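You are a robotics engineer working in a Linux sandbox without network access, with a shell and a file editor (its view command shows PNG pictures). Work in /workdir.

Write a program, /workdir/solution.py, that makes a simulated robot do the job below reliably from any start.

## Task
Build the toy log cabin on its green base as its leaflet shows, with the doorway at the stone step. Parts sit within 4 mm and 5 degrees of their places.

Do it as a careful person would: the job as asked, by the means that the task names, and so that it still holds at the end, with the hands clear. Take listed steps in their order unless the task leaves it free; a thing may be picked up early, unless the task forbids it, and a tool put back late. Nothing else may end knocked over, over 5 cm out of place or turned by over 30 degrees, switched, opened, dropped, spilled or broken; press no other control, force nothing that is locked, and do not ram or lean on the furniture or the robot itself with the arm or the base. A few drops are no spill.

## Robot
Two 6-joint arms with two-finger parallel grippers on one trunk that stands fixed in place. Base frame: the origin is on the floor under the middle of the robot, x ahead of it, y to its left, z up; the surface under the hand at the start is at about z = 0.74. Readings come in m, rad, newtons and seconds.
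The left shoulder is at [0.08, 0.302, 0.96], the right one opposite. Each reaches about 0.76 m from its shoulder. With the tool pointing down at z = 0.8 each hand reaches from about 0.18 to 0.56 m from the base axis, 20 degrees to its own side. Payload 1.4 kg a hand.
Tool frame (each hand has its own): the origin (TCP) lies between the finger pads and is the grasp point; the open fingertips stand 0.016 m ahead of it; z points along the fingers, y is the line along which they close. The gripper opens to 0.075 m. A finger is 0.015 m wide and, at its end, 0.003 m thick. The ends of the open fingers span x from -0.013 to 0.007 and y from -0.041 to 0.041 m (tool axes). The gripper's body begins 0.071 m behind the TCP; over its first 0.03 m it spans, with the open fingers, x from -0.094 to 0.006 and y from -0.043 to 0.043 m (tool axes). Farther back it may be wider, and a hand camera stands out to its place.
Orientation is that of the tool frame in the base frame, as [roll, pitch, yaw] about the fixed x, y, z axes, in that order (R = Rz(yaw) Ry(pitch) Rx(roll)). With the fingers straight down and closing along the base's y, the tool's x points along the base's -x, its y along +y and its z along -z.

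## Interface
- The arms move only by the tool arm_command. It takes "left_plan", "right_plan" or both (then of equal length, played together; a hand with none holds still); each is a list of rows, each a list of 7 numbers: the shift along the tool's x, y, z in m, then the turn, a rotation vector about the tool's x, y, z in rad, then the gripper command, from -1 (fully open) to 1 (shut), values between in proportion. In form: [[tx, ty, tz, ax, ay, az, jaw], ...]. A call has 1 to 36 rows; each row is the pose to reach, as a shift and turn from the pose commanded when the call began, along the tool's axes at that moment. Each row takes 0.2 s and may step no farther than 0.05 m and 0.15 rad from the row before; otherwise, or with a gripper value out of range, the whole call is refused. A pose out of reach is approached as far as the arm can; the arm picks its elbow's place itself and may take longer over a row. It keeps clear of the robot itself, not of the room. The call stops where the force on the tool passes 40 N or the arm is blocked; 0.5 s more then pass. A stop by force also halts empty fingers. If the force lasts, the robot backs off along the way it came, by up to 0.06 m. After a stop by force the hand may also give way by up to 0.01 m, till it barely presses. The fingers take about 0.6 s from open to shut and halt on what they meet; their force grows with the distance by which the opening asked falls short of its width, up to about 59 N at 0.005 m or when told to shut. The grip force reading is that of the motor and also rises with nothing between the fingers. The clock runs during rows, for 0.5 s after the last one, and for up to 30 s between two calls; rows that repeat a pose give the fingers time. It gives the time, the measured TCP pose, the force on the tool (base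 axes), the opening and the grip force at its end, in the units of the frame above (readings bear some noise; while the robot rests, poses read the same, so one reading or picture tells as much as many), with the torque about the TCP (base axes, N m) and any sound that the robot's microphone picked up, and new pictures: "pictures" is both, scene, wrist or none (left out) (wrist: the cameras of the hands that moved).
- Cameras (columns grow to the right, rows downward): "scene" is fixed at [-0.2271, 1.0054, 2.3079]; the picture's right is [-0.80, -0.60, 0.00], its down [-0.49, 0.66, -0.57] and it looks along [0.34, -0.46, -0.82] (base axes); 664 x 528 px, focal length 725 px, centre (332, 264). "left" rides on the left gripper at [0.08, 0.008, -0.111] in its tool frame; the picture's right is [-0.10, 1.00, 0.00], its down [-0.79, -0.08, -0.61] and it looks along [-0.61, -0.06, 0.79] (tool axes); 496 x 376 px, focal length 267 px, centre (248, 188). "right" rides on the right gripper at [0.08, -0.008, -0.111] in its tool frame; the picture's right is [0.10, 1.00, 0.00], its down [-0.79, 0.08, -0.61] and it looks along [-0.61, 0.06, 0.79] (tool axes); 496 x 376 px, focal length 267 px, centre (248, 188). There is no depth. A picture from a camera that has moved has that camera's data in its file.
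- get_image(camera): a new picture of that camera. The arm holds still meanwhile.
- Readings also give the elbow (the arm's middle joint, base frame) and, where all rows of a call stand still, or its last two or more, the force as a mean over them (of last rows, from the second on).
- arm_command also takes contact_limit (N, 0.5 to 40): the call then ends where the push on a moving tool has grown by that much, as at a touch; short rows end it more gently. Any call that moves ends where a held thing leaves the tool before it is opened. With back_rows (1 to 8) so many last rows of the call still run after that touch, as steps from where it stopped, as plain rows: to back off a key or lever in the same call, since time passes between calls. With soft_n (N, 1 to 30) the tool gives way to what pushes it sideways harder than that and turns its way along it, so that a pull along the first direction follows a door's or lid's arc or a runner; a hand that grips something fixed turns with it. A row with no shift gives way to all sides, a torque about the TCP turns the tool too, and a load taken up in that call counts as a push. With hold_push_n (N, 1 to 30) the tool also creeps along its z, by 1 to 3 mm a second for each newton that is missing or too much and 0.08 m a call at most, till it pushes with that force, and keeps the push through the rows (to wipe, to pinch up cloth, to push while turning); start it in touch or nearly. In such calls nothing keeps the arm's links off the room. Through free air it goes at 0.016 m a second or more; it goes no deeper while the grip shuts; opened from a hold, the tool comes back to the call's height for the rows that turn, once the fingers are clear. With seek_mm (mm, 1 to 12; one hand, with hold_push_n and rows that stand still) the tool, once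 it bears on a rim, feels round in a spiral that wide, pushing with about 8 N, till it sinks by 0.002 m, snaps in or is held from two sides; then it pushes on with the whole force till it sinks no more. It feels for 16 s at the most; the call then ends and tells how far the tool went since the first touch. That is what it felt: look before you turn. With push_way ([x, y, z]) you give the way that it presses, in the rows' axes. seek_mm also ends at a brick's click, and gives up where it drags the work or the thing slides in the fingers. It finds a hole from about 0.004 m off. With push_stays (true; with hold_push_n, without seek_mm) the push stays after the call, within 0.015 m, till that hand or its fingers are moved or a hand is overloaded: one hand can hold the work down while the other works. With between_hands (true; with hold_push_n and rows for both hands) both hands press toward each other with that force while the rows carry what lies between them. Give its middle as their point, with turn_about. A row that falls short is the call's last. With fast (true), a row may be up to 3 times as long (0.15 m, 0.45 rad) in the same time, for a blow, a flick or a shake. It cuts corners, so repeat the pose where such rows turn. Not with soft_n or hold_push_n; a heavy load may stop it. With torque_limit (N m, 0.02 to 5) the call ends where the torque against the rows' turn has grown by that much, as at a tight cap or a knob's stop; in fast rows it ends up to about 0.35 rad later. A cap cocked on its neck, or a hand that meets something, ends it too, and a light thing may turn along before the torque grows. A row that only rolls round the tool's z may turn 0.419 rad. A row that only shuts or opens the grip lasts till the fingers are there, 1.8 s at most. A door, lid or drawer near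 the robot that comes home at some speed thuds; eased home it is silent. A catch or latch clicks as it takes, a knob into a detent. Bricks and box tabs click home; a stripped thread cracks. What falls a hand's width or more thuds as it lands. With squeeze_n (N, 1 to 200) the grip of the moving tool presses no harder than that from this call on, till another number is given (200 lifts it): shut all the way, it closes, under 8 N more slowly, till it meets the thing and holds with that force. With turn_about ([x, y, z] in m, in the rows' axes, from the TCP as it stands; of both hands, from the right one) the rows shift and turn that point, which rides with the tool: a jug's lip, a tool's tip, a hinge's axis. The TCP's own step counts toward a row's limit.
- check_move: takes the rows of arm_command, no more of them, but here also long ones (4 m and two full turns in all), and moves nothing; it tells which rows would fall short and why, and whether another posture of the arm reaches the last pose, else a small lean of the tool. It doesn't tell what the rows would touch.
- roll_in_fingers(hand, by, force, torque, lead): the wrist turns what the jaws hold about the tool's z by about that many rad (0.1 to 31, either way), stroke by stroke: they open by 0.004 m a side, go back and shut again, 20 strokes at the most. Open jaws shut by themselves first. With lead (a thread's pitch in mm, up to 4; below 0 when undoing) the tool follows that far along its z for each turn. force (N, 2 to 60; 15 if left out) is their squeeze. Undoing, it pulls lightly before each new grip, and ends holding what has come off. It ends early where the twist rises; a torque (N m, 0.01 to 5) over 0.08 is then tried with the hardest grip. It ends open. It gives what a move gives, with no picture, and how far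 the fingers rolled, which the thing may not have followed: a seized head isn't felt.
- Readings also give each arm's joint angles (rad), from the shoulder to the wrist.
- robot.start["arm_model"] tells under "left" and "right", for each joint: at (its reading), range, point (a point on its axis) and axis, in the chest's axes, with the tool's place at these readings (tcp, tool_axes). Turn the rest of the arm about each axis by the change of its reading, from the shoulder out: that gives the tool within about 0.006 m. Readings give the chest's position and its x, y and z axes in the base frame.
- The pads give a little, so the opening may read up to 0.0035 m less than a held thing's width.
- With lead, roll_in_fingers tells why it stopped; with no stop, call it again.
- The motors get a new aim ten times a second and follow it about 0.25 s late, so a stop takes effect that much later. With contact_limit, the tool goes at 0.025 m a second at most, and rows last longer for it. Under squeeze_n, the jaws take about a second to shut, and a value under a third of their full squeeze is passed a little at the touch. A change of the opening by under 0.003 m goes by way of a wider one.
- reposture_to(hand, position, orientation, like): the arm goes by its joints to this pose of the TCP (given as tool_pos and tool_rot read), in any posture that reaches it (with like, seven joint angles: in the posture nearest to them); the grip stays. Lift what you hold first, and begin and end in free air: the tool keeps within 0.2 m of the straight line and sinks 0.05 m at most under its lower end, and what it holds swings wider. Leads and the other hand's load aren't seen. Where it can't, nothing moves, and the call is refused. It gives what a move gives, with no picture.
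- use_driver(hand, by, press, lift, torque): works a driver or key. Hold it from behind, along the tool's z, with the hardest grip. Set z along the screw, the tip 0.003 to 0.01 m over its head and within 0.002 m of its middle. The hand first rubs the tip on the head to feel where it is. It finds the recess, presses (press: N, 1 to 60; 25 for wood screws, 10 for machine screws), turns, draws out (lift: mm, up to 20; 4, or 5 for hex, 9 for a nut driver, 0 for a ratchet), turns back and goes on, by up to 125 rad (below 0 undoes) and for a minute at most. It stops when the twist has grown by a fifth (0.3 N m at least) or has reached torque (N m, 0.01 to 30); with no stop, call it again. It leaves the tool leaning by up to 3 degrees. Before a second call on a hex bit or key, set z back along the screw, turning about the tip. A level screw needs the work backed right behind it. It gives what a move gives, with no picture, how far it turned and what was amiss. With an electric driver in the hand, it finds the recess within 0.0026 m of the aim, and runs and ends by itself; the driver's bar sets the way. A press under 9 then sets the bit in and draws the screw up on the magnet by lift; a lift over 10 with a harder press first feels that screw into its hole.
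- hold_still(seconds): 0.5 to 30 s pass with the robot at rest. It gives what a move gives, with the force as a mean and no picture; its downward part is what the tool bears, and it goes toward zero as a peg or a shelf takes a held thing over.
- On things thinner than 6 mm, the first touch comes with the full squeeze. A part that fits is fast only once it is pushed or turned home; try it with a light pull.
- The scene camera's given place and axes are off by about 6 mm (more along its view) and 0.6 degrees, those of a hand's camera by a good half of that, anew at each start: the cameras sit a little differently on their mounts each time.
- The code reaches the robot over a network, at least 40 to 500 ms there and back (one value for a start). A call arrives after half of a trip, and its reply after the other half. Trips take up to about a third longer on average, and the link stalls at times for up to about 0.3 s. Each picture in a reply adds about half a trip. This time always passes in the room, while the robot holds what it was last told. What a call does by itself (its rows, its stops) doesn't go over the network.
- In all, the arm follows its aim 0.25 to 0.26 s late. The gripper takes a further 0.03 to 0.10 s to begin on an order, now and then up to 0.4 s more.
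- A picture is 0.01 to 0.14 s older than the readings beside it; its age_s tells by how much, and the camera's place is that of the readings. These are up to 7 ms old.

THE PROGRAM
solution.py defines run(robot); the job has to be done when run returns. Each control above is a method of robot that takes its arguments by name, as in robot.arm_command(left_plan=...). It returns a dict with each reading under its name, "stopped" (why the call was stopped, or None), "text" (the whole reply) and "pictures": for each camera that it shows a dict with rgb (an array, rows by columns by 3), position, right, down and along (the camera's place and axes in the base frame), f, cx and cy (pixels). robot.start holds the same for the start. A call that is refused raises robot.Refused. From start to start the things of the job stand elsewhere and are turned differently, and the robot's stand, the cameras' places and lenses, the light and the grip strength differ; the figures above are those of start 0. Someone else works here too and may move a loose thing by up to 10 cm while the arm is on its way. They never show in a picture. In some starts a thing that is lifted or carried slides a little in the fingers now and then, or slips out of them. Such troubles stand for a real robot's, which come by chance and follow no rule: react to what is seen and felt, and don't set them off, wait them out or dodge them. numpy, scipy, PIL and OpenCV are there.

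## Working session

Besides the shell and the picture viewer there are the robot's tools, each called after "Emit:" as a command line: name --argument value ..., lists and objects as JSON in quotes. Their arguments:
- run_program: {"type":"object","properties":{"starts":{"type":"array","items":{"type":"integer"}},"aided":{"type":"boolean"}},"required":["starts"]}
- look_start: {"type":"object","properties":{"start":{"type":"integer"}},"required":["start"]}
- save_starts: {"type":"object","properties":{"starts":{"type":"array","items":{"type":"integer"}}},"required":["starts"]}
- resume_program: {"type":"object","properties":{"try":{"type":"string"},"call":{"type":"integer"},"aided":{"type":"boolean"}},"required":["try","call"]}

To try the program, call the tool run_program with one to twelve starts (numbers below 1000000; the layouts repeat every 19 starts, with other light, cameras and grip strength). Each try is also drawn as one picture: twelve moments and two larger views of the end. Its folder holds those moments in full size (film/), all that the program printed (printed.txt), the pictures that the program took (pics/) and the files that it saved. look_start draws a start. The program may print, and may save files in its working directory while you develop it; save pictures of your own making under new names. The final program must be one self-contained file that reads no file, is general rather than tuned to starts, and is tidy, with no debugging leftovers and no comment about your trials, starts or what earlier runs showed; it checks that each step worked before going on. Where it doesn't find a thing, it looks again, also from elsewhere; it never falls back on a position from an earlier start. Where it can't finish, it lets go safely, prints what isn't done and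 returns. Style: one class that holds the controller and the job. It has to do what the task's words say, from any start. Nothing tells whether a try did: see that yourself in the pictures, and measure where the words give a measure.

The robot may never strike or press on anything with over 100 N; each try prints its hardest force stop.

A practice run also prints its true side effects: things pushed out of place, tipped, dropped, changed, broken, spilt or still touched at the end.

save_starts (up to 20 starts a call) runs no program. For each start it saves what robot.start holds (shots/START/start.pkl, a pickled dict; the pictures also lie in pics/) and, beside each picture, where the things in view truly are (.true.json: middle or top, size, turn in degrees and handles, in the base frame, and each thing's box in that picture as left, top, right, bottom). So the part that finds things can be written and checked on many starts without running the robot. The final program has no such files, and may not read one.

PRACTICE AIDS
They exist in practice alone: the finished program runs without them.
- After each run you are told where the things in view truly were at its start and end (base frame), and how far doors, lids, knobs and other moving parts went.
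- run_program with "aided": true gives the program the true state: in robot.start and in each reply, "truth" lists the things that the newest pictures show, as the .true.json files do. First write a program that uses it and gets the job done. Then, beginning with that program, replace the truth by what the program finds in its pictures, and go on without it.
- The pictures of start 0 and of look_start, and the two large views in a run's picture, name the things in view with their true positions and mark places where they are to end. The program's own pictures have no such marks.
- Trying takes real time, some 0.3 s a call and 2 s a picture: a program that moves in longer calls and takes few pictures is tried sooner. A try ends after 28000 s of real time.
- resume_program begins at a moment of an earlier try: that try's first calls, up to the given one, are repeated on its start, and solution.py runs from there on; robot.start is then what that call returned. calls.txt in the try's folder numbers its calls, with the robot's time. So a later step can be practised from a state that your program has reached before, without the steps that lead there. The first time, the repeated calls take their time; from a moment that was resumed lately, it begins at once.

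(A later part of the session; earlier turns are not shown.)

```bash
cd /workdir && cat src/c_arms.py src/d_job.py src/e_class.py
```

```text
# The arms. Their readings list seven joints, of which six move.

JOINTS = [0, 1, 3, 4, 5, 6]
DOWN = turned('y', 180)
STRIDE, CREEP = 0.042, 0.009
LEAST_BEND, TRAVEL_BEND = 0.55, 0.8
SHOULDER = np.eye(6)[1]
SIGHT = np.linspace((70, 0, -95, 5), (20, 0, -20, 5), 4) * MM
SAG = np.array([1, 4, 3, 0, 0, 0]) * 1e-3
PLAY = np.array([2, 3, 0.5, 6, 5, 13]) * 1e-3
DRIFT = np.array([3, 3, 4, 6, 6, 7]) * 1e-3
ARM_ERRORS = np.r_[[0.04] * 6, [1e-4, 0.02, 0.02, 0.04, 0.04, 1e-4], PLAY / 3 + 1e-3, DRIFT]


def squared_up(columns, position):
    left, _, right = np.linalg.svd(columns)
    result = pose(position)
    result[:3, :3] = left @ right
    return result


def arm_chain(start, name):
    model = start['arm_model'][name]
    chest = squared_up(np.transpose(start['chest axes']), start['chest position'])
    at, limits, points, axes = (np.array(model[key])[JOINTS] for key in ('at', 'range', 'point', 'axis'))
    points, axes = carry(chest, points), unit(axes @ chest[:3, :3].T)
    screws = np.zeros((6, 4, 4))
    screws[:, :3, :3], screws[:, :3, 3] = skew(axes), np.cross(points, axes)
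    return Record(at=at, limits=limits + [0.1, -0.1], points=points, axes=axes, screws=screws,
                  tool=chest @ squared_up(np.transpose(model['tool_axes']), model['tcp']))


def camera_mount(side):
    return squared_up([[-0.0977 * side, -0.7865, -0.6098], [0.9952, -0.0772 * side, -0.0599 * side],
                       [0, -0.6128, 0.7903]], [0.0804, 0.0077 * side, -0.1103])


def forward(chain, angles):
    """The tool's pose, its twist for each joint's turn (as columns), and a point on each joint."""
    turn = (angles - chain.at)[..., None, None]
    turns = np.eye(4) + np.sin(turn) * chain.screws + (1 - np.cos(turn)) * (chain.screws @ chain.screws)
    links = np.stack(list(accumulate(np.moveaxis(turns, -3, 0), np.matmul)), -3)
    tool = links[..., -1, :, :] @ chain.tool
    points = carry(links, chain.points[:, None])[..., 0, :]
    axes = (links[..., :3, :3] @ chain.axes[..., None])[..., 0]
    shifts = np.cross(axes, tool[..., None, :3, 3] - points)
    twists = np.concatenate([shifts @ tool[..., :3, :3], axes @ tool[..., :3, :3]], -1)
    return tool, np.swapaxes(twists, -1, -2), points


def joint_limits(chain, bend=LEAST_BEND):
    """The lowest and highest angles to use. With its elbow nearly straight an arm swings."""
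    return np.maximum(chain.limits[:, 0], [-9, -9, bend, -9, -9, -9]), chain.limits[:, 1]


def inverse(chain, goals, bend):
    """The joint angles that come nearest to each tool pose, and whether they reach it."""
    layout, goals = goals.shape[:-2], goals.reshape(-1, 4, 4)
    low, high = joint_limits(chain, bend)
    way = goals[:, :2, 3] - chain.points[0, :2]
    angles = np.tile([0, 0.7, 1.4, 0.8, 1.57, 0], (len(goals), 1))
    angles[:, 0] = np.arctan2(way[:, 1], way[:, 0]) * chain.axes[0, 2]
    weights = np.array([1, 1, 1, 0.3, 0.3, 0.3])
    busy, misses = np.arange(len(goals)), np.zeros((len(goals), 6))
    for _ in range(24):
        tool, twists, _ = forward(chain, angles[busy])
        misses[busy] = twist_to(tool, goals[busy]) * weights
        rows, miss = np.swapaxes(twists, 1, 2) * weights, misses[busy, :, None]
        rows *= np.where((rows @ miss)[..., 0] > 0, angles[busy] < high, angles[busy] > low)[..., None]
        step = np.linalg.solve(rows @ np.swapaxes(rows, 1, 2) + 2e-4 * np.eye(6), rows @ miss)[..., 0]
        size = abs(step).max(1)
        angles[busy] = np.clip(angles[busy] + step / np.maximum(1, size[:, None] / 0.4), low, high)
        busy = busy[size > 1e-4]
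    return angles.reshape(*layout, 6), norm(misses, axis=1).reshape(layout) < 0.3 * MM


def joint_readings(chain, reply, name):
    """An arm's joint angles, refined by the finer reading of its tool's pose."""
    angles = np.array(reply[name + '_joint angles'])[JOINTS]
    roll, pitch, yaw = pose(turn=np.diag(reply[name + '_tool_rot']))
    tool, twists, _ = forward(chain, angles)
    miss = twist_to(tool, pose(reply[name + '_tool_pos']) @ yaw @ pitch @ roll)
    rows = twists.T * [60, 60, 60, 1.5, 1.5, 1.5]
    return angles + np.linalg.solve(rows @ twists + np.eye(6), rows @ miss)


def dead_band(chain, angles):
    """How far a command has to lead each joint to move it. Friction grows with the load."""
    points = forward(chain, angles)[2][:, :2]
    return np.r_[5, 62 * norm(points[4] - points[1:3], axis=1), 17.5, 15.5, 13.5] * 1e-3


def jitter(angles):
    """How far each joint is apt to miss a small move."""
    return np.array([2.3, 6, 14 / min(angles[2], 1.6) ** 2, 3.5, 2.2, 2]) * 1e-3


def joint_steps(chain, start, end, step):
    """Joint angles from start to end, so close that the tool steps no farther than a row may."""
    speeds = forward(chain, np.linspace(start, end, 5))[1] @ (end - start)
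    rows = max(norm(speeds[:, :3], axis=1).max() / step, norm(speeds[:, 3:], axis=1).max() / 0.14,
               abs(end - start)[2] / (0.14 * start[2] * end[2]))
    return list(np.linspace(start, end, int(rows + 0.99) + 1)[1:])


def error_terms(chain, angles, lag):
    """How each joint's offset, sag, backlash and drift add to its reading."""
    tool, twists, _ = forward(chain, angles)
    return np.hstack([np.eye(6), np.diag(tool[2, :3] @ twists[:3]), -np.diag(lag), np.eye(6)])


def hand_pose(position, yaw, lean=0, roll=0):
    """A tool pose; at zero angles it points down with its camera toward -x. It leans toward +x."""
    return pose(position) @ turned('z', yaw) @ turned('x', roll) @ turned('y', -np.asarray(lean)) @ DOWN


def carry_balls(frames, balls):
    """Like carry, for balls (x, y, z, radius)."""
    points = carry(frames, balls[..., :3])
    return np.concatenate([points, np.broadcast_to(balls[..., 3:], (*points.shape[:-1], 1))], -1)


def part_balls(solid):
    """Points spread over the box round a part, as balls of no size."""
    x, y, z = zip(solid.low, solid.high)
    return np.array([(*point, 0) for point in product(np.linspace(*x, 9), np.linspace(*y, 3), z)])


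def room_between(clouds, obstacles):
    """For several clouds of balls, the gap between each ball and the nearest (shape, pose)."""
    gaps = np.full(clouds.shape[:2], 0.05)
    low, high = (clouds[..., :3] - clouds[..., 3:]).min(1), (clouds[..., :3] + clouds[..., 3:]).max(1)
    for solid, place in obstacles:
        corners = carry(place, solid.corners)
        near = ((corners.max(0) + 0.03 > low) & (corners.min(0) - 0.03 < high)).all(1)
        local = carry(inv(place), clouds[near, :, :3])
        for hull in solid.hulls:
            gaps[near] = np.minimum(gaps[near], -depth_in(hull, local) - clouds[near, :, 3])
    return gaps


# The room. The table is mapped in small square cells.

CELL = 0.005
CELL_X, CELL_Y = np.arange(TABLE_FRONT, 0.9, CELL), np.arange(-0.66, 0.66, CELL)
CELLS = np.array([(x, y, TABLE_Z) for x in CELL_X for y in CELL_Y])
IN_REACH = (np.hypot(CELLS[:, 0] - 0.06, abs(CELLS[:, 1]) - 0.28) < 0.76) & (CELLS[:, 0] > 0.17)


def level(place, height):
    """The upright pose at this height that is nearest to a given one."""
    return pose((*place[:2, 3], height), (0, 0, np.arctan2(place[1, 0], place[0, 0])))


def levelling(place):
    """Turns a twist from the axes of a pose into those of the upright pose nearest to it."""
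    return adjoint(inv(level(place, place[2, 3])) @ place)


def leaflet_place(table):
    """Finds the leaflet's front edge in a map that is above zero where the table shows."""
    table = np.sign(table).reshape(len(CELL_X), -1).astype(np.float32)
    offsets = np.stack(np.mgrid[-56:57, -56:57, :1], -1)[:, :, 0] * CELL
    guesses = []
    for yaw in range(-30, 31, 2):
        x, y, _ = np.moveaxis(offsets @ turned('z', yaw)[:3, :3], -1, 0)
        pattern = np.where((x > 0) & (abs(y) < 0.21), -1, 1) * (abs(x) < 0.03) * (abs(y) < 0.25)
        scores = cv2.filter2D(table, -1, pattern.astype(np.float32), borderType=cv2.BORDER_CONSTANT).ravel()
        scores *= (CELLS[:, 0] > 0.45) & (abs(CELLS[:, 1]) < 0.3)
        guesses.append((scores.max() / abs(pattern).sum(), pose(CELLS[scores.argmax()]) @ turned('z', yaw)))
    return max(guesses, key=lambda guess: guess[0])


# The cabin, in the steps of its leaflet. Its frame is that of the base, with the stone step at -y.

KINDS = ['long log', 'medium log', 'short log', 'gable', 'ridge beam', 'roof panel', 'chimney']


def new_seat(step, kind, position, yaw=0, slope=0):
    """A place in the cabin. A part bears on others at its bearings, with some slack.

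    It comes down in stages, each with three heights over the seat: where it is lined up,
    where it has to be right over the seat to pass a rim, and how far down it then has to get.
    """
    notch, snug = [(8.5, 3, 1.2)], (0.5, 0.5)
    bearings, stages, slack = {
        'long log': ([(-55, 0, -4.75), (55, 0, -4.75)], notch, snug),
        'medium log': ([(-40, 0, -4.75), (40, 0, -4.75)], notch, snug),
        'short log': ([(0, 0, -4.75)], notch, snug),
        'gable': ([(-40, 0, 4), (40, 0, 4)], notch, (1.5, 0.5)),
        'ridge beam': ([(-55, 0, 3.8), (55, 0, 3.8)], [(17.5, 10.3, 8.2), (6.5, 3.3, 1.2)], (0.3, 0)),
        'roof panel': ([(-55, 0, 0), (55, 0, 0)], [(14, 3, 1.5)], (1.5, 0)),
        'chimney': ([(0, 0, 0)], [(18, 12, 9), (4, 1, 1.5)], (0, 0))}[kind]
    return Record(step=step, kind=kind, bearings=np.array(bearings) * MM, stages=np.array(stages) * MM,
                  slack=np.array([*slack, 0.3]) * MM,
                  place=pose(np.array(position) * MM) @ turned('z', yaw) @ turned('x', slope))


def cabin_seats():
    seats = []
    for step, z in ((2, 32.1), (4, 51.9)):
        seats += [new_seat(step, 'long log', (0, 40, z))]
        seats += [new_seat(step, 'short log', (x, -40, z)) for x in both(55)]
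        seats += [new_seat(step + 1, 'medium log', (x, 0, z + 9.9), 90) for x in both(55)]
    seats += [new_seat(6, 'long log', (0, y, 71.7)) for y in both(40)]
    seats += [new_seat(7, 'gable', (x, 0, 72.3), 90) for x in both(55)]
    seats += [new_seat(8, 'ridge beam', (0, 0, 107.5))]
    seats += [new_seat(9, 'roof panel', (0, side * 37.1, 104.5), 0, -side * 30) for side in both(1)]
    return seats + [new_seat(10, 'chimney', (0, 0, 129.5))]


SEATS = cabin_seats()

# How well a held part is lined up before it is lowered.
FINE = {'long log': spread(0.7, 0.7, 2, 3, 0.8, 0.45), 'medium log': spread(0.7, 0.7, 2, 3, 1, 0.6),
        'short log': spread(0.8, 0.8, 2, 3, 2, 1.5), 'gable': spread(0.7, 0.6, 2, 1.5, 1, 0.5),
        'ridge beam': spread(0.7, 0.35, 2, 2, 0.8, 0.25), 'roof panel': spread(0.7, 0.9, 2.5, 3, 0.8, 0.6),
        'chimney': spread(0.4, 0.4, 2, 2, 2, 2)}

# How far a seated part may shift when it is let go or knocked, and when a part above it is pushed.
KNOCK, JOLT = spread(1.2, 1.2, 2, 2, 1.5, 1.5), spread(0.4, 0.5, 0.05, 0.3, 0.05, 0.25)

# Grips. For each hold: its middle (x, y), the height of the fingertips, the hand's yaw in the
# part's frame, the width between the pads, and how much less good it is than the best.

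OPEN = 0.075
SQUEEZE = 30
LEANS = (-30, -20, -10, 0, 10, 20, 30, 40, 45, 50, 55, 59)
HOLDS = {
    'long log': [(x, 0, -7.3, 0, 21, cost) for x, cost in ((-12, 0), (-30, 0.5), (15, 1.5), (-70, 4), (70, 5))],
    'medium log': [(x, 0, -7.3, 0, 21, cost) for x, cost in ((-3, 0), (-18, 0.3), (15, 1), (-57, 4), (57, 5))],
    'short log': [(0, 0, -7.3, 90, 54, 0), (-20, 0, -7.3, 0, 21, 1), (0, 0, -7.3, 0, 21, 1),
                  (20, 0, -7.3, 0, 21, 1.5)],
    'gable': [(-14, 0, 18, 0, 17.8, 0), (-32, 0, 12, 0, 17.8, 0.5), (15, 0, 18, 0, 17.8, 1.5),
              (-10, 0, 34, 0, 17.8, 2), (-65, 0, 5, 0, 17.8, 4), (60, 0, 5, 0, 17.8, 5)],
    'ridge beam': [(-14, 0, 5, 0, 12, 0), (-30, 0, 5, 0, 12, 0.5), (15, 0, 5, 0, 12, 1.5),
                   (0, 0, 22.5, 90, 6.5, 2), (-72, 0, 4, 0, 12, 4), (-74, 0, 12, 0, 12, 5)],
    'roof panel': [(0, 0, 5, 90, 5.4, 0), (0, -15, 5, 90, 5.4, 0.7), (0, -26, 5, 90, 5.4, 3),
                   *[(x, y, 5, 90, 5.4, (abs(x) - y) / 20) for x in (-76, -38, 38, 76) for y in (0, -26)],
                   (-20, 0, -3.5, 0, 66.5, 2), (-55, 0, -3.5, 0, 66.5, 3)],
    'chimney': [(0, 0, 17, 0, 26, 0), (0, 0, 21, 0, 26, 2), (-6, 0, 21, 0, 26, 8)]}


def way_out(hands):
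    """The steepest way up between the planes of a hand's pads."""
    across = hands[..., :3, 1]
    return unit(UP - across * across[..., 2:])


@lru_cache
def grips_for(kind):
    """All ways to hold a part, as poses of the tool in the part's frame.

    The hand may lean, or roll round a log. It may also enter askew or rolled, so that the closing
    fingers swing or tip the part into line. Such grips, those at an end and those with much lean
    leave more doubt of how the part lies over its seat.
    """
    grips, height, steepest = [], SHAPES[kind].high[2] / MM, 40 if kind == 'roof panel' else 25
    for x, y, tips, yaw, width, cost in HOLDS[kind]:
        middle, rise = np.array([x, y, 0]) * MM, height - tips
        rounded = kind.endswith('log') and yaw == 0
        rolls = (8, 16, 24) if rounded else (16,) if abs(x) > 50 and width < 30 and yaw == 0 else ()
        slants = [(0, askew) for askew in (0, -30, -15, 15, 30)] + [(side * roll, 0) for roll in rolls for side in both(1)]
        for lean, (roll, askew) in product(LEANS, slants):
            tip = 0 if rounded else roll
            span = width / np.cos(askew * DEG) + (2.6 * rise + 12) * np.tan(abs(askew) * DEG) + abs(tip)
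            if span > 68:
                continue
            opening = min(OPEN, round((span + 16 - abs(roll) * 0.35) / 2) * 2 * MM)
            tool = hand_pose((0, 0, 0), yaw, lean, roll)
            tool[:3, 3] = middle - carry(tool, np.array([[-1, 0, 10]]) * MM)[0]
            balls = hand_balls(opening)
            lowest = carry(tool, balls[balls[:, 3] == 0, :3])[:, 2].min()
            tool[:3, 3] += way_out(tool) * ((tips - abs(roll) / 20) * MM - lowest) / way_out(tool)[2]
            entry = pose(middle) @ turned('z', askew) @ pose(-middle) @ tool
            grips.append(Record(tool=turned('x', -tip) @ tool, entry=entry, rise=rise * MM, width=width * MM,
                                least=max(width / 2, width - 5) * MM, opening=opening, rounded=rounded,
                                swings=bool(askew or tip),
                                doubt=(max(lean - steepest, 0) / 10) ** 2 + 6 * (abs(x) > 50) + 4 * bool(askew or tip),
                                label=(x, y, yaw, lean, roll, askew),  # DEV
                                cost=cost + ((lean - 5) / 28) ** 2 + (roll / 10) ** 2 + abs(askew + tip) / 5))
    return grips


def grip_values(kind, name):
    return np.array([getattr(grip, name) for grip in grips_for(kind)])


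def next_aim(misses, capture, sight):
    """The offset from a seat that suits most of the errors of sight which the misses so far leave possible."""
    def fits(offsets):
        return (1 / (1 + np.exp(np.minimum(abs(offsets[:, None] - errors) - capture, 0.01) / (0.25 * MM)))).prod(-1)

    errors = np.stack(np.mgrid[-12:13, -12:13], -1).reshape(-1, 2) * 0.25 * MM
    doubt = np.diag(capture / 2) ** 2 + np.outer(sight, sight) * (1.2 * MM) ** 2
    odds = np.exp(-(errors @ inv(doubt) * errors).sum(1) / 2) * (1 - 0.9 * fits(np.array(misses))).prod(0)
    return errors[(fits(errors) @ odds).argmax()]


def cheapest_of(moves):
    return min((move for move in moves if np.isfinite(move.cost)), key=lambda move: move.cost, default=None)


class GiveUp(Exception):
    """The job cannot be carried on."""


class Slipped(Exception):
    """A part has left the fingers."""


class CabinBuilder:
    """What is known of the arms and the parts, the means to move and look, and the job itself."""

    def __init__(self, robot):
        self.robot = robot
        self.mean, self.cov = np.zeros(0), np.zeros((0, 0))
        self.arms = [self.new_arm('left', 1), self.new_arm('right', -1)]
        self.base, self.parts, self.seats = None, [], SEATS
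        self.interest, self.table = 1.0 * IN_REACH, np.zeros(len(CELLS))
        self.fixtures = [(SHAPES['robot'], np.eye(4)), (SHAPES['unseen'], pose((0.5, 0, TABLE_Z)))]
        self.sides = np.array([-0.44, 0.56])
        self.setbacks, self.searched = Counter(), False
        self.random = np.random.default_rng(0)

    # The filter. A frame hangs on its parent by an anchor pose and a small, uncertain twist.

    def new_slot(self, sigma):
        slot = slice(len(self.mean), len(self.mean) + len(sigma))
        self.mean, self.cov = np.pad(self.mean, (0, len(sigma))), np.pad(self.cov, (0, len(sigma)))
        self.cov[slot, slot] = np.diag(sigma ** 2)
        return slot

    def new_frame(self, parent, anchor, sigma, **more):
        return Record(parent=parent, anchor=anchor, slot=self.new_slot(sigma), **more)

    def new_arm(self, name, side):
        start = self.robot.start
        chain = arm_chain(start, name)
        angles = joint_readings(chain, start, name)
        arm = Record(name=name, side=side, chain=chain, angles=angles, command=angles,
                     lag=np.zeros(6), push=np.zeros((2, 6)), opening=OPEN, width=start[name + '_width'],
                     held=None, parked=False, views=None, cast=colour_cast(start['pictures'][name]),
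                     parent=self.new_frame(None, np.eye(4), spread(6, 6, 6, 0.4, 0.4, 0.4)),
                     slot=self.new_slot(ARM_ERRORS))
        arm.hand = self.new_frame(arm, np.eye(4), spread(1.5, 1.5, 1.5, 0.5, 0.5, 0.5), kind='hand')
        arm.camera = self.new_frame(arm.hand, camera_mount(side), spread(2.5, 2.5, 4.5, 0.35, 0.35, 0.35))
        return arm

    def errors(self, arm, angles, lag):
        """What has to be added to an arm's joint readings, and the terms that make it up."""
        terms = error_terms(arm.chain, angles, lag)
        return terms @ self.mean[arm.slot] - PLAY * lag, terms

    def true_angles(self, arm):
        return arm.angles + self.errors(arm, arm.angles, arm.lag)[0]

    def local(self, frame):
        return moved(frame.anchor, self.mean[frame.slot])

    def locate(self, frame):
        """A frame's pose in the room, and how its twist depends on the filter's state."""
        if frame is None:
            return np.eye(4), np.zeros((6, len(self.mean)))
        if hasattr(frame, 'chain'):
            errors, terms = self.errors(frame, frame.angles, frame.lag)
            local, twists, _ = forward(frame.chain, frame.angles + errors)
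            own = twists @ terms
        else:
            local, own = self.local(frame), np.eye(6)
        place, effect = self.locate(frame.parent)
        effect = adjoint(inv(local)) @ effect
        effect[:, frame.slot] += own
        return place @ local, effect

    def place(self, frame):
        return self.locate(frame)[0]

    def relate(self, viewer, frames):
        """The poses of frames as seen from another, and how their twists depend on the state."""
        origin, by_viewer = self.locate(viewer)
        places, effects = zip(*map(self.locate, frames))
        places = inv(origin) @ np.array(places)
        return places, np.vstack([effect - adjoint(inv(place)) @ by_viewer
                                  for place, effect in zip(places, effects)])

    def loosen(self, frame, sigma):
        self.cov[frame.slot, frame.slot] += np.diag(sigma ** 2)

    def reset(self, frame, parent, anchor, sigma):
        frame.parent, frame.anchor = parent, anchor
        self.mean[frame.slot] = self.cov[frame.slot] = self.cov[:, frame.slot] = 0
        self.loosen(frame, sigma)

    def hand_over(self, frame, parent):
        """Hangs a frame on another parent and keeps all that is known of it."""
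        places, effect = self.relate(parent, [frame])
        change = np.eye(len(self.mean))
        change[frame.slot] = effect
        frame.parent, frame.anchor = parent, places[0]
        self.mean[frame.slot] = 0
        self.cov = change @ self.cov @ change.T

    def gain(self, effect, information):
        return self.cov @ effect.T @ inv(np.eye(len(effect)) + information @ effect @ self.cov @ effect.T)

    def assume(self, viewer, frame, place, sigma):
        """Takes in that a frame has this pose as seen from another."""
        places, effect = self.relate(viewer, [frame])
        gain = self.gain(effect, np.diag(sigma ** -2)) * sigma ** -2
        self.mean = self.mean + gain @ twist_to(places[0], place)
        self.cov = self.cov - gain @ effect @ self.cov

    # Looking.

    def match(self, view, arm, bodies, trust, reaches, prior):
        """Fits the state to a picture's edges. Gives each body's support and edges found, and the covariance."""
        solids = [body.solid for body in bodies]
        places, effect = self.relate(arm.camera, bodies)
        for reach in reaches:
            edges = visible_edges(view, solids, places)
            start = edge_motion(view, edges, places)[0]
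            offsets, clear = find_edges(view, edges, start, reach)
            for _ in range(3):
                pixels, slopes = edge_motion(view, edges, places)
                miss = offsets - ((pixels - start) * edges.normals).sum(1)
                weight = clear * trust[edges.body] * (edges.coloured | (reach < 5))
                weight = weight / (1 + (2 * miss / reach) ** 2) ** 2
                weight /= (1 + np.bincount(edges.body, weight)[edges.body] / 60) * (reach / 2) ** 2
                information, pull = normal_equations(edges, slopes, miss, weight, len(bodies))
                gain = self.gain(effect, information)
                self.mean = prior + gain @ (pull + information @ effect @ (self.mean - prior))
                places, effect = self.relate(arm.camera, bodies)
        found = (clear > 0) & (abs(miss) < 1.3)
        cov = self.cov - gain @ information @ effect @ self.cov
        self.shown = Record(edges=edges, pixels=pixels, miss=miss, clear=clear, found=found)  # DEV
        return Record(support=np.array([support(edges, slopes, found, i) for i in range(len(bodies))]),
                      found=np.bincount(edges.body, found, len(bodies)), cov=(cov + cov.T) / 2)

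    def outline(self, view, arm, body):
        return silhouette(view, body.solid, inv(self.place(arm.camera)) @ self.place(body))

    def view_from(self, arm, picture):
        """A picture made ready for use. The robot's trunk and the hand hide some of it."""
        view, arm.hand.solid = make_view(picture, arm.cast), hand_shape(round(arm.width, 4))
        view.blocked = behind_robot(view, self.place(arm.camera))
        view.hidden = grown(view.blocked | self.outline(view, arm, arm.hand), 4)
        view.hidden[250:] = True
        return view

    def fit_fingers(self, arm, picture):
        view = self.view_from(arm, picture)
        self.cov = self.match(view, arm, [arm.hand], np.ones(1), (24, 16, 10, 6, 3, 2), self.mean).cov
```

```bash
cd /workdir && cat src/f_look.py src/g_move.py
```

```text
    def observe(self, arm, picture, focus=None):
        """Brings all that is known into line with a picture; the part in focus gets more care."""
        view = self.view_from(arm, picture)
        if self.base is None and not self.find_base(view, arm):
            return
        self.cov[arm.slot, arm.slot][-6:, -6:] += np.diag(DRIFT / 5) ** 2
        if arm.held:
            self.refresh(arm.held)
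        areas = {part: (self.outline(view, arm, part) & ~view.hidden).sum() for part in self.things()}
        bodies = [arm.hand] + [part for part in areas if areas[part] > 40]
        trust = np.array([arm.held is None] + [True] * (len(bodies) - 1), float)
        prior = self.mean
        landmark = max((part for part in areas if part.parent is None), key=areas.get)
        if areas[landmark] > 300:
            self.take_hint(view, arm, landmark)
        fit = self.match(view, arm, bodies, trust, (10, 6, 3, 2), prior)
        absent = np.array([0] + [self.absence(view, arm, body) for body in bodies[1:]])
        self.note('fit', [(b.kind, round(q, 2), round(a, 2)) for b, q, a in zip(bodies, fit.support, absent)])  # DEV
        least = np.array([(0.3 if body is focus else 0.5) * (body in self.loose()) for body in bodies])
        cabin = np.array([self.base in (body, body.parent) for body in bodies])
        astray = areas[self.base] > 4000 and fit.support[cabin].max() < 0.25
        gone = is_gone(absent, fit.support) | (fit.support < least) | (cabin & astray)
        if gone.any():
            self.mean, trust = prior, trust * ~gone
            fit = self.match(view, arm, bodies, trust, (10, 6, 3, 2), prior)
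        self.cov = fit.cov
        for body, share, found, lack in zip(bodies, fit.support, fit.found, absent):
            there = not is_gone(lack, share)
            body.support, body.found = share * there, found * there
        if astray:
            self.refit(view, arm, bodies, trust, self.base)
        self.base.lost = astray and self.base.support < 0.25
        if focus in bodies and focus.support < focus.expected:
            self.refit(view, arm, bodies, trust, focus)
            focus.expected = np.clip(focus.support - 0.1, 0.25, 0.7)
        for part in self.loose():
            if part in bodies and is_gone(self.absence(view, arm, part), part.support):
                self.forget(part)
        if arm.held is None:
            self.discover(view, arm)

    def refresh(self, part):
        """Each picture shows a held part alike, so only a clear shift is kept from the last one."""
        shift = self.mean[part.slot]
        self.reset(part, part.parent, moved(part.anchor, shift - np.clip(shift, -part.play, part.play)), part.play)

    def forget(self, part):
        """Strikes a part off the list, and makes the table round its last place worth a look."""
        self.note('forget', part.kind)  # DEV
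        self.parts.remove(part)
        self.rouse(0.1 + 2 * (norm(CELLS[:, :2] - self.place(part)[:2, 3], axis=1) < 0.15))

    def rouse(self, interest):
        self.interest, self.searched = self.interest + interest * IN_REACH, False
        for arm in self.arms:
            arm.views = None

    def loose(self, kind=None):
        return [part for part in self.parts if part.parent is None and kind in (None, part.kind)]

    def things(self):
        return [self.base, *self.parts] if self.base else []

    def absence(self, view, arm, body):
        """The share of a body's outline in which the ground shows."""
        labels = view.labels[grown(self.outline(view, arm, body), -1) & ~view.hidden]
        return ((labels == TABLE) | ((labels == GREEN) & (body is not self.base))).sum() / (len(labels) + 30)

    def shift_by_colour(self, view, arm, body, steps):
        """The place in the camera's frame, near the known one, where a body covers its colour best."""
        others = [self.outline(view, arm, part) for part in self.parts if part is not body]
        worth = colour_worth(view, body.solid.colour, np.any([view.hidden, *others], 0))
        return climb(view, worth, body.solid.bulk, self.relate(arm.camera, [body])[0][0], steps)[1]

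    def take_hint(self, view, arm, body):
        """Where the camera's place is too unsure for edges, starts from a body's patch of colour."""
        (place,), effect = self.relate(arm.camera, [body])
        doubt = effect @ self.cov @ effect.T
        if np.sqrt(np.trace(doubt[:3, :3])) * view.focal / norm(place[:3, 3]) < 6:
            return
        steps = np.diag(spread(8, 8, 6, 2, 2, 3))[range(6) if body is self.base else [0, 1]]
        found = self.shift_by_colour(view, arm, body, steps)
        sigma = spread(2, 2, 2, 1.5, 1.5, 1) if body is self.base else spread(2, 2, 9, 9, 9, 9)
        miss, cov = twist_to(place, found), self.cov
        if miss @ inv(doubt + np.diag(sigma ** 2)) @ miss < 36:
            self.assume(arm.camera, body, found, sigma)
        self.cov = cov

    def refit(self, view, arm, bodies, trust, part):
        """Fits a part afresh from several starts, and keeps the best fit if it is clearly better."""
        index = bodies.index(part)
        trust = np.where(np.arange(len(bodies)) == index, 1, trust)
        ways = [0, 1, 5]
        if part is self.base:
            sigma = spread(16, 16, 0.1, 0.05, 0.05, 6)
        elif part is arm.held:
            sigma, ways = np.where(part.sliding, 4, 2) * part.play, np.flatnonzero(part.sliding)
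        else:
            sigma = spread(4, 2, 4, 4, 6, 3) if part.parent else spread(5, 5, 0.2, 1, 0.2, 5)
        found = self.shift_by_colour(view, arm, part, np.diag(sigma)[ways])
        now = self.local(part)
        starts = [inv(self.place(part.parent)) @ self.place(arm.camera) @ found, now]
        starts += [now @ pose((x * MM, 0, z * MM)) for x, z in ((-5, 0), (5, 0), (0, 5), (-14, 0), (14, 0))]
        mean, cov = self.mean, self.cov
        best = (max(part.support + 0.1, 0.35), mean, cov, part.anchor)
        for count, start in enumerate(starts[:7 if part.parent else 4]):
            if best[0] > 0.85 or (count > 2 and part.support > 0.6):
                break
            self.mean, self.cov = mean.copy(), cov.copy()
            self.reset(part, part.parent, start, sigma)
            fit = self.match(view, arm, bodies, trust, (6, 3, 2), self.mean)
            self.note('refit', part.kind, round(fit.support[index], 2), fit.found[index], part.found, twist_to(now, self.local(part)) / UNIT)  # DEV
            if fit.support[index] > best[0] and fit.found[index] > 0.95 * part.found and self.absence(view, arm, part) < 0.25:
                part.support, part.found = fit.support[index], fit.found[index]
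                best = (part.support, self.mean, fit.cov, start)
        _, self.mean, self.cov, part.anchor = best

    def find_base(self, view, arm):
        if ((view.labels == GREEN) & ~view.hidden).sum() < 8000:
            return False
        camera = self.place(arm.camera)
        misfit, place = recognise_base(view, camera, view.hidden)
        self.note('base', round(misfit, 2))  # DEV
        step = silhouette(view, shape(SHAPES['base'].pieces[1:2]), place)
        if misfit < 0.15 and (step & ~view.hidden & (view.labels > GREEN)).sum() > max(200, 0.6 * step.sum()):
            self.base = self.new_frame(None, level(camera @ place, TABLE_Z), spread(40, 40, 0.1, 0.05, 0.05, 10),
                                       kind='base', solid=SHAPES['base'], support=1, lost=False)
        return self.base is not None

    def discover(self, view, arm):
        """Adds the loose parts that are not known well, and maps the free table.

        A part has to show whole, but for an end at the table's very front, under the robot's trunk.
        """
        sure = [part for part in self.things() if part is self.base or part.parent or part.support > 0.8]
        known = grown(np.any([self.outline(view, arm, part) for part in sure], 0), 3)
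        cut = view.hidden.copy()
        cut[[0, -1]] = cut[:, [0, -1]] = True
        camera, ground_shows = self.place(arm.camera), known | (view.labels == TABLE)
        odd = np.zeros_like(cut)
        for colours, kinds in (([WOOD, BROWN, RED], KINDS[:-1]), ([GREY], KINDS[-1:])):
            patches = grown(grown(np.isin(view.labels, colours) & ~known & ~view.hidden, -1), 1)
            blobs = cv2.connectedComponents(patches.astype(np.uint8))[1]
            for index in np.flatnonzero(np.bincount(blobs.ravel())[1:] > 120) + 1:
                blob = blobs == index
                ring = grown(blob, 5) & ~grown(blob, 2) & ~cut
                if not ring.any() or ground_shows[ring].mean() < 0.7:
                    continue
                corners = ground(view, camera, np.argwhere(blob)[::20, ::-1], TABLE_Z)
                if norm(corners - camera[:3, 3], axis=1).max() < 2.4 * (camera[2, 3] - TABLE_Z):
                    odd |= blob & (GREY not in colours and norm(np.ptp(corners, axis=0)) < 0.25)
                    cuts = ground(view, camera, np.argwhere(grown(blob, 3) & cut)[:, ::-1], TABLE_Z + 0.01)
                    if (cuts[:, 0] < TABLE_FRONT + 0.025).all():
                        self.add_part(view, arm, *recognise(view, camera, blob, known | cut, kinds))
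        known = grown(np.any([self.outline(view, arm, part) for part in self.things()], 0), 4)
        self.map_table(view, camera, cut, known, grown(odd & ~known, -3))

    def add_part(self, view, arm, score, kind, place):
        """Takes a guess for a part if its edges bear it out better than those of a part known there."""
        if score < 0.7:
            return
        mean, cov = self.mean, self.cov
        part = self.new_frame(None, place, spread(8, 8, 0.2, 1, 0.2, 8), kind=kind, solid=SHAPES[kind],
                              seat=None, seated=False, handy=False, moves=0, failures=defaultdict(float))
        fit = self.match(view, arm, [arm.hand, part], np.arange(2), (5, 3, 2), self.mean)
        part.support, self.cov = fit.support[1], fit.cov
        middle = np.array([[(*place[:3, 3], 0)]])
        rivals = [other for other in self.loose() if room_between(middle, [(other.solid, self.place(other))]) < 0.003]
        self.note('new', kind, round(score, 2), round(part.support, 2), len(rivals))  # DEV
        if part.support < max([0.7] + [other.support + 0.05 for other in rivals]):
            self.mean, self.cov = mean, cov
        elif [other.kind for other in rivals] == [kind]:
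            same = rivals[0]
            turns = part.solid.symmetries
            turn = turns[np.trace(inv(self.place(same)) @ self.place(part) @ turns, axis1=1, axis2=2).argmax()]
            self.reset(same, part, turn, np.zeros(6))
            self.hand_over(same, None)
            same.support, self.mean, self.cov = part.support, self.mean[:-6], self.cov[:-6, :-6]
        else:
            self.parts = [other for other in self.parts if other not in rivals] + [part]

    def map_table(self, view, camera, cut, known, odd):
        """Notes where the table shows. Round odd patches, which no known part explains, interest grows."""
        points = carry(inv(camera), CELLS)
        x, y = np.clip(project(view, points), 0, view.size - 1).astype(int).T
        seen = ~cut[y, x] & (norm(points, axis=1) < 2.5 * (camera[2, 3] - TABLE_Z))
        self.table += np.where(view.labels[y, x] == TABLE, 1, -0.3 * ~known[y, x]) * seen
        round_odd = grown((seen & odd[y, x]).reshape(len(CELL_X), -1), 7).ravel()
        self.interest = np.where(round_odd, 3, self.interest * np.where(seen, 0.08, 1))

    # Moving. Paths are planned in true joint angles.

    def solve(self, arm, hands, bend=LEAST_BEND):
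        """The true joint angles that bring the hand to these poses, and whether they do."""
        return inverse(arm.chain, inv(self.local(arm.parent)) @ hands @ inv(self.local(arm.hand)), bend)

    def hand_at(self, arm, angles):
        return self.local(arm.parent) @ forward(arm.chain, angles)[0] @ self.local(arm.hand)

    def reading_for(self, arm, angles, lag):
        return angles - self.errors(arm, angles - self.errors(arm, angles, lag)[0], lag)[0]

    def take_readings(self, arm, angles):
        turn, arm.angles = angles - arm.angles, angles
        arm.lag = np.clip(arm.lag + turn / PLAY, -1, 1)
        kept, drift = np.exp(-norm(turn) / 0.4), slice(arm.slot.stop - 6, arm.slot.stop)
        self.mean[drift] *= kept
        self.cov[drift] *= kept
        self.cov[:, drift] *= kept
        self.cov[drift, drift] += np.diag(DRIFT ** 2) * (1 - kept ** 2)

    def send(self, arm, commands, opening=None, **options):
        """Plays joint commands as rows; a new opening comes with the last. Gives the last reply.

        Rows count from the pose last commanded. A call that is cut short leaves that pose unknown,
        so it is then set anew; a stop also takes the other hand's command back to where that hand is.
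        """
        for first in range(0, len(commands), 36):
            tools = forward(arm.chain, np.array([arm.command, *commands[first:first + 36]]))[0]
            rows = np.c_[twist_to(tools[0], tools[1:]), np.full(len(tools) - 1, 1 - 2 * arm.opening / OPEN)]
            last = first + 36 >= len(commands)
            if last and opening is not None:
                arm.opening, rows[-1, 6] = opening, 1 - 2 * opening / OPEN
            reply = self.robot.arm_command(**{arm.name + '_plan': rows.tolist()}, **(options if last else {}))
            arm.command = commands[first:first + 36][-1]
            if reply['stopped'] or 'out of reach' in reply['text']:
                self.note('STOP', reply['stopped'], [l for l in reply['text'].split('\n') if 'reach' in l])  # DEV
                return {**self.reanchor(arm, reply), 'stopped': reply['stopped'] or 'out of reach'}
        return reply

    def reanchor(self, arm, reply):
        for each in self.arms if reply['stopped'] else [arm]:
            each.command = joint_readings(each.chain, reply, each.name)
        with suppress(self.robot.Refused):
            reply = self.robot.reposture_to(hand=arm.name, position=reply[arm.name + '_tool_pos'],
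                                            orientation=reply[arm.name + '_tool_rot'],
                                            like=reply[arm.name + '_joint angles'])
        return reply

    def read(self, reply):
        for arm in self.arms:
            arm.width = reply[arm.name + '_width']
            self.take_readings(arm, joint_readings(arm.chain, reply, arm.name))

    def drive(self, arm, path, step=STRIDE, look=True, focus=None, free=True):
        """Moves through joint angles, making up for friction and backlash, and then looks.

        Joints that are to stay get a command in the middle of their dead band, where they don't creep.
        """
        commands, corners = [arm.command], []
        here, lag, way = self.true_angles(arm), arm.lag, np.zeros(6)
        for there in path:
            way = np.where(abs(there - here) > 1e-4, np.sign(there - here), way)
            lag = np.where(way, way, lag)
            lead = way * (dead_band(arm.chain, there) + np.where(way > 0, *arm.push)) - SAG
            if step < STRIDE:
                commands += joint_steps(arm.chain, commands[-1], self.reading_for(arm, here, lag) + lead, STRIDE)
            corners.append(self.reading_for(arm, there, lag))
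            commands += joint_steps(arm.chain, commands[-1], corners[-1] + lead, step)
            here = there
        rest = max(2 - len(commands), min(1 + look * (1 + (here[2] < TRAVEL_BEND)), len(commands) // 4))
        reply = self.send(arm, commands[1:] + commands[-1:] * rest, **({'pictures': 'wrist'} if look else {}))
        for corner in corners[:-1] if not reply['stopped'] else ():
            self.take_readings(arm, corner)
        self.read(reply)
        miss = (arm.angles - corners[-1]) * abs(way)
        self.note('drive', len(commands) - 1 + rest, way.astype(int), miss * 1000, reply['stopped'] or '')  # DEV
        if step == STRIDE or reply['stopped']:
            arm.push = arm.push / 2
        elif free:
            arm.push = np.clip(arm.push - 0.5 * miss * way * np.array([way > 0, way < 0]), -0.005, 0.01)
        if arm.held and (arm.width < arm.held.grip.least - MM or 'left the tool' in (reply['stopped'] or '')):
            raise Slipped
        if look:
            pictures = reply.get('pictures') or self.robot.get_image(camera=arm.name)['pictures']
            self.observe(arm, pictures[arm.name], focus)
        return not reply['stopped']

    def relax(self, arm, **options):
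        self.drive(arm, [self.true_angles(arm)], CREEP, **options)

    def set_fingers(self, arm, opening):
        slack = joint_steps(arm.chain, arm.command, arm.angles - SAG, STRIDE) or [arm.command]
        self.read(self.send(arm, slack + slack[-1:], opening, squeeze_n=SQUEEZE))

    def joint_twists(self, arm, frame):
        """A frame's twist for each joint's turn, as columns."""
        return adjoint(inv(self.place(frame)) @ self.place(arm)) @ forward(arm.chain, self.true_angles(arm))[1]

    def nudge(self, arm, frame, goal, gauge, caution):
        """Brings a frame nearer to a goal, by those joints that do more good than their jitter harms."""
        in_tool = inv(self.place(arm)) @ self.place(frame)
        used = np.array(list(product((0, 1), repeat=6)))[:, None]
        there = np.tile(self.true_angles(arm), (len(used), 1))
        low, high = joint_limits(arm.chain)
        for _ in range(2):
            tools, twists, _ = forward(arm.chain, there)
            miss = gauge @ twist_to(self.local(arm.parent) @ tools @ in_tool, goal)[..., None]
            effects = gauge @ adjoint(inv(in_tool)) @ twists * used
            rows = np.swapaxes(effects, 1, 2)
            turns = np.linalg.solve(rows @ effects + 100 * np.eye(6), rows @ miss)
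            turns = np.clip(there + turns[..., 0], low - 0.025, high + 0.025) - there
            there = there + turns
        left = miss - effects @ turns[..., None]
        best = ((left ** 2).sum((1, 2)) + caution * ((effects * jitter(there[0])) ** 2).sum((1, 2))).argmin()
        return best > 0 and self.drive(arm, [there[best]], CREEP, look=False)

    def misfit(self, frame, goal, gauge):
        """How far a frame is from a goal. A gauge turns a twist into shares of what is allowed."""
        self.note('miss', twist_to(self.place(frame), goal) / UNIT, (gauge @ twist_to(self.place(frame), goal)))  # DEV
        return abs(gauge @ twist_to(self.place(frame), goal)).max()

    def settle(self, arm, frame, goal, gauge, tries):
        """Nudges a frame to a goal by the arm's readings alone. Says whether the arm has moved."""
        for done in range(tries):
            if self.misfit(frame, goal, gauge) < 1 + done / 15:
                return done > 0
            if not self.nudge(arm, frame, goal, gauge, 0.25 if done < tries - 2 else 1):
                return done > 0
        return True

    def steer(self, arm, frame, goal, gauge, focus):
        """Settles and looks till a frame is seen at its goal, which is asked for anew after each look.

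        Gives the misfit that is left.
        """
        for done in range(3):
            if self.misfit(frame, goal(), gauge) < 1.2 + done / 8 or self.apart(frame, goal()):
                break
            if not self.settle(arm, frame, goal(), gauge, 7):
                break
            self.relax(arm, focus=focus)
        return self.misfit(frame, goal(), gauge)

    def apart(self, frame, goal):
        """Whether a frame is too far from a goal to be nudged there."""
        return (abs(twist_to(self.place(frame), goal)) > spread(40, 40, 40, 20, 20, 20)).any()

    def hand_cloud(self, arm, opening):
        """The balls that stand for a hand and what it holds."""
        held = [carry_balls(self.local(arm.held), part_balls(arm.held.solid))] if arm.held else []
        return np.vstack([hand_balls(round(opening, 3)), *held])

    def obstacles(self, skip=None, seat=None):
        """What stands on the table now, or what will stand there when a seat's turn has come."""
        things = [part for part in self.things() if part is not skip and part.parent in (None, self.base)]
        built = []
        if seat:
            turn = self.seats.index(seat)
            wanted = [later.kind for later in self.seats[turn + 1:]] + ['base']
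            things = [part for part in things if part.kind in wanted and part.parent is None]
            built = [(SHAPES[done.kind], self.place(self.base) @ done.place) for done in self.seats[:turn]]
        return [(part.solid, self.place(part)) for part in things] + built

    def room(self, arm, angles, opening, obstacles, loaded=True):
        """How much room an arm has at each of these postures; the fingers may come closest."""
        hands, wrist = self.hand_at(arm, angles), forward(arm.chain, angles)[2][..., 3:5, :]
        wrist = np.concatenate([carry(self.local(arm.parent), wrist), np.full((len(angles), 2, 1), 0.05)], -1)
        cloud = self.hand_cloud(arm, opening) if loaded else hand_balls(opening)
        balls = np.concatenate([carry_balls(hands, cloud), wrist], 1)
        gaps = np.minimum(room_between(balls, obstacles), room_between(balls, self.fixtures) - 0.004)
        y, z, radius = np.moveaxis(balls[..., 1:], -1, 0)
        gaps = np.minimum(gaps, np.minimum(y - self.sides[0], self.sides[1] - y) - radius)
        gaps = np.minimum(gaps, np.minimum(y * arm.side + 0.27, z - TABLE_Z + np.where(radius, 0.008, 0.02)) - radius)
        return (gaps - 0.006 * (radius > 0)).min(1)

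    def has_room(self, arm, hand, skip=None):
        """Whether a hand pose is in reach and clear of all but one part."""
        angles = self.solve(arm, hand[None])[0]
        return (norm(twist_to(self.hand_at(arm, angles[0]), hand)[:3]) < 0.004
                and self.room(arm, angles, max(arm.opening, arm.width), self.obstacles(skip))[0] > -0.002)

    def route(self, arm, hand):
        """The lowest path to a hand pose that keeps well over all that stands on the table."""
        opening, obstacles = max(arm.opening, arm.width), self.obstacles()
        goal = self.solve(arm, hand)[0]
        ends = self.hand_at(arm, np.array([self.true_angles(arm), goal]))
        x, y, z, radius = np.moveaxis(carry_balls(ends, self.hand_cloud(arm, opening)), -1, 0)
        near = norm(ends[0, :2, 3] - ends[1, :2, 3]) < 0.03 and norm(twist_to(*ends)[3:]) < 0.3
        floor = ends[:, 2, 3].max() if near else TABLE_Z + 0.064 + (ends[:, 2, 3] - z.min(1)).max()
        _, side, top = SHAPES['robot'].high
        under = (z - radius < top) & (abs(y) - radius < side)
        ends[:, 0, 3] += np.maximum(0, (SHAPES['robot'].high[0] + 0.015 + radius - x) * under).max(1)
        bend = LEAST_BEND if near else TRAVEL_BEND
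        routes = []
        for pull, height in product((0, 0.06, 0.14), floor + np.arange(0, 0.17, 0.02)):
            tops = ends.copy()
            tops[:, 2, 3] = np.maximum(ends[:, 2, 3], height)
            vias = self.hand_at(arm, np.linspace(*self.solve(arm, tops, bend)[0], 4))
            vias[:, 2, 3] = np.linspace(*tops[:, 2, 3], 4)
            vias[:, 0, 3] -= np.clip(vias[:, 0, 3] - 0.42, 0, pull)
            path = self.solve(arm, np.concatenate([tops[:1], vias, tops[1:]]), bend)[0]
            rooms = self.room(arm, np.linspace(path[:-1], path[1:], 7).reshape(-1, 6), opening, obstacles)
            routes.append((np.maximum((0.008 if near else 0.016) - rooms, 0).sum(), path))
            if routes[-1][0] == 0:
                break
        first, last = self.solve(arm, ends)[0]
        path = np.vstack([first, min(routes, key=lambda route: route[0])[1], last, goal])
        self.note('travel', len(routes), round(min(route[0] for route in routes) * 1000))  # DEV
        for i in reversed(range(len(path) - 1)):
            path[i] = np.where(abs(path[i] - path[i + 1]) < 0.01, path[i + 1], path[i])
        return path

    def travel(self, arm, hand, **options):
        """Takes a hand to a pose, with the other one out of the way. After a stop it tries once more, slowly."""
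        for other in self.arms:
            if other is not arm and not other.parked:
                self.park(other)
        arm.parked = False
        return any(self.drive(arm, self.route(arm, hand), step, **options) for step in (STRIDE, STRIDE / 2))

    def park(self, arm):
        for height in (0.96, 1.02):
            hand = hand_pose((0.26, arm.side * 0.36, height), 10 * arm.side)
            arm.parked = arm.parked or self.drive(arm, self.route(arm, hand), look=False)
        if not arm.parked:
            raise GiveUp(f'the {arm.name} arm is stuck')
```

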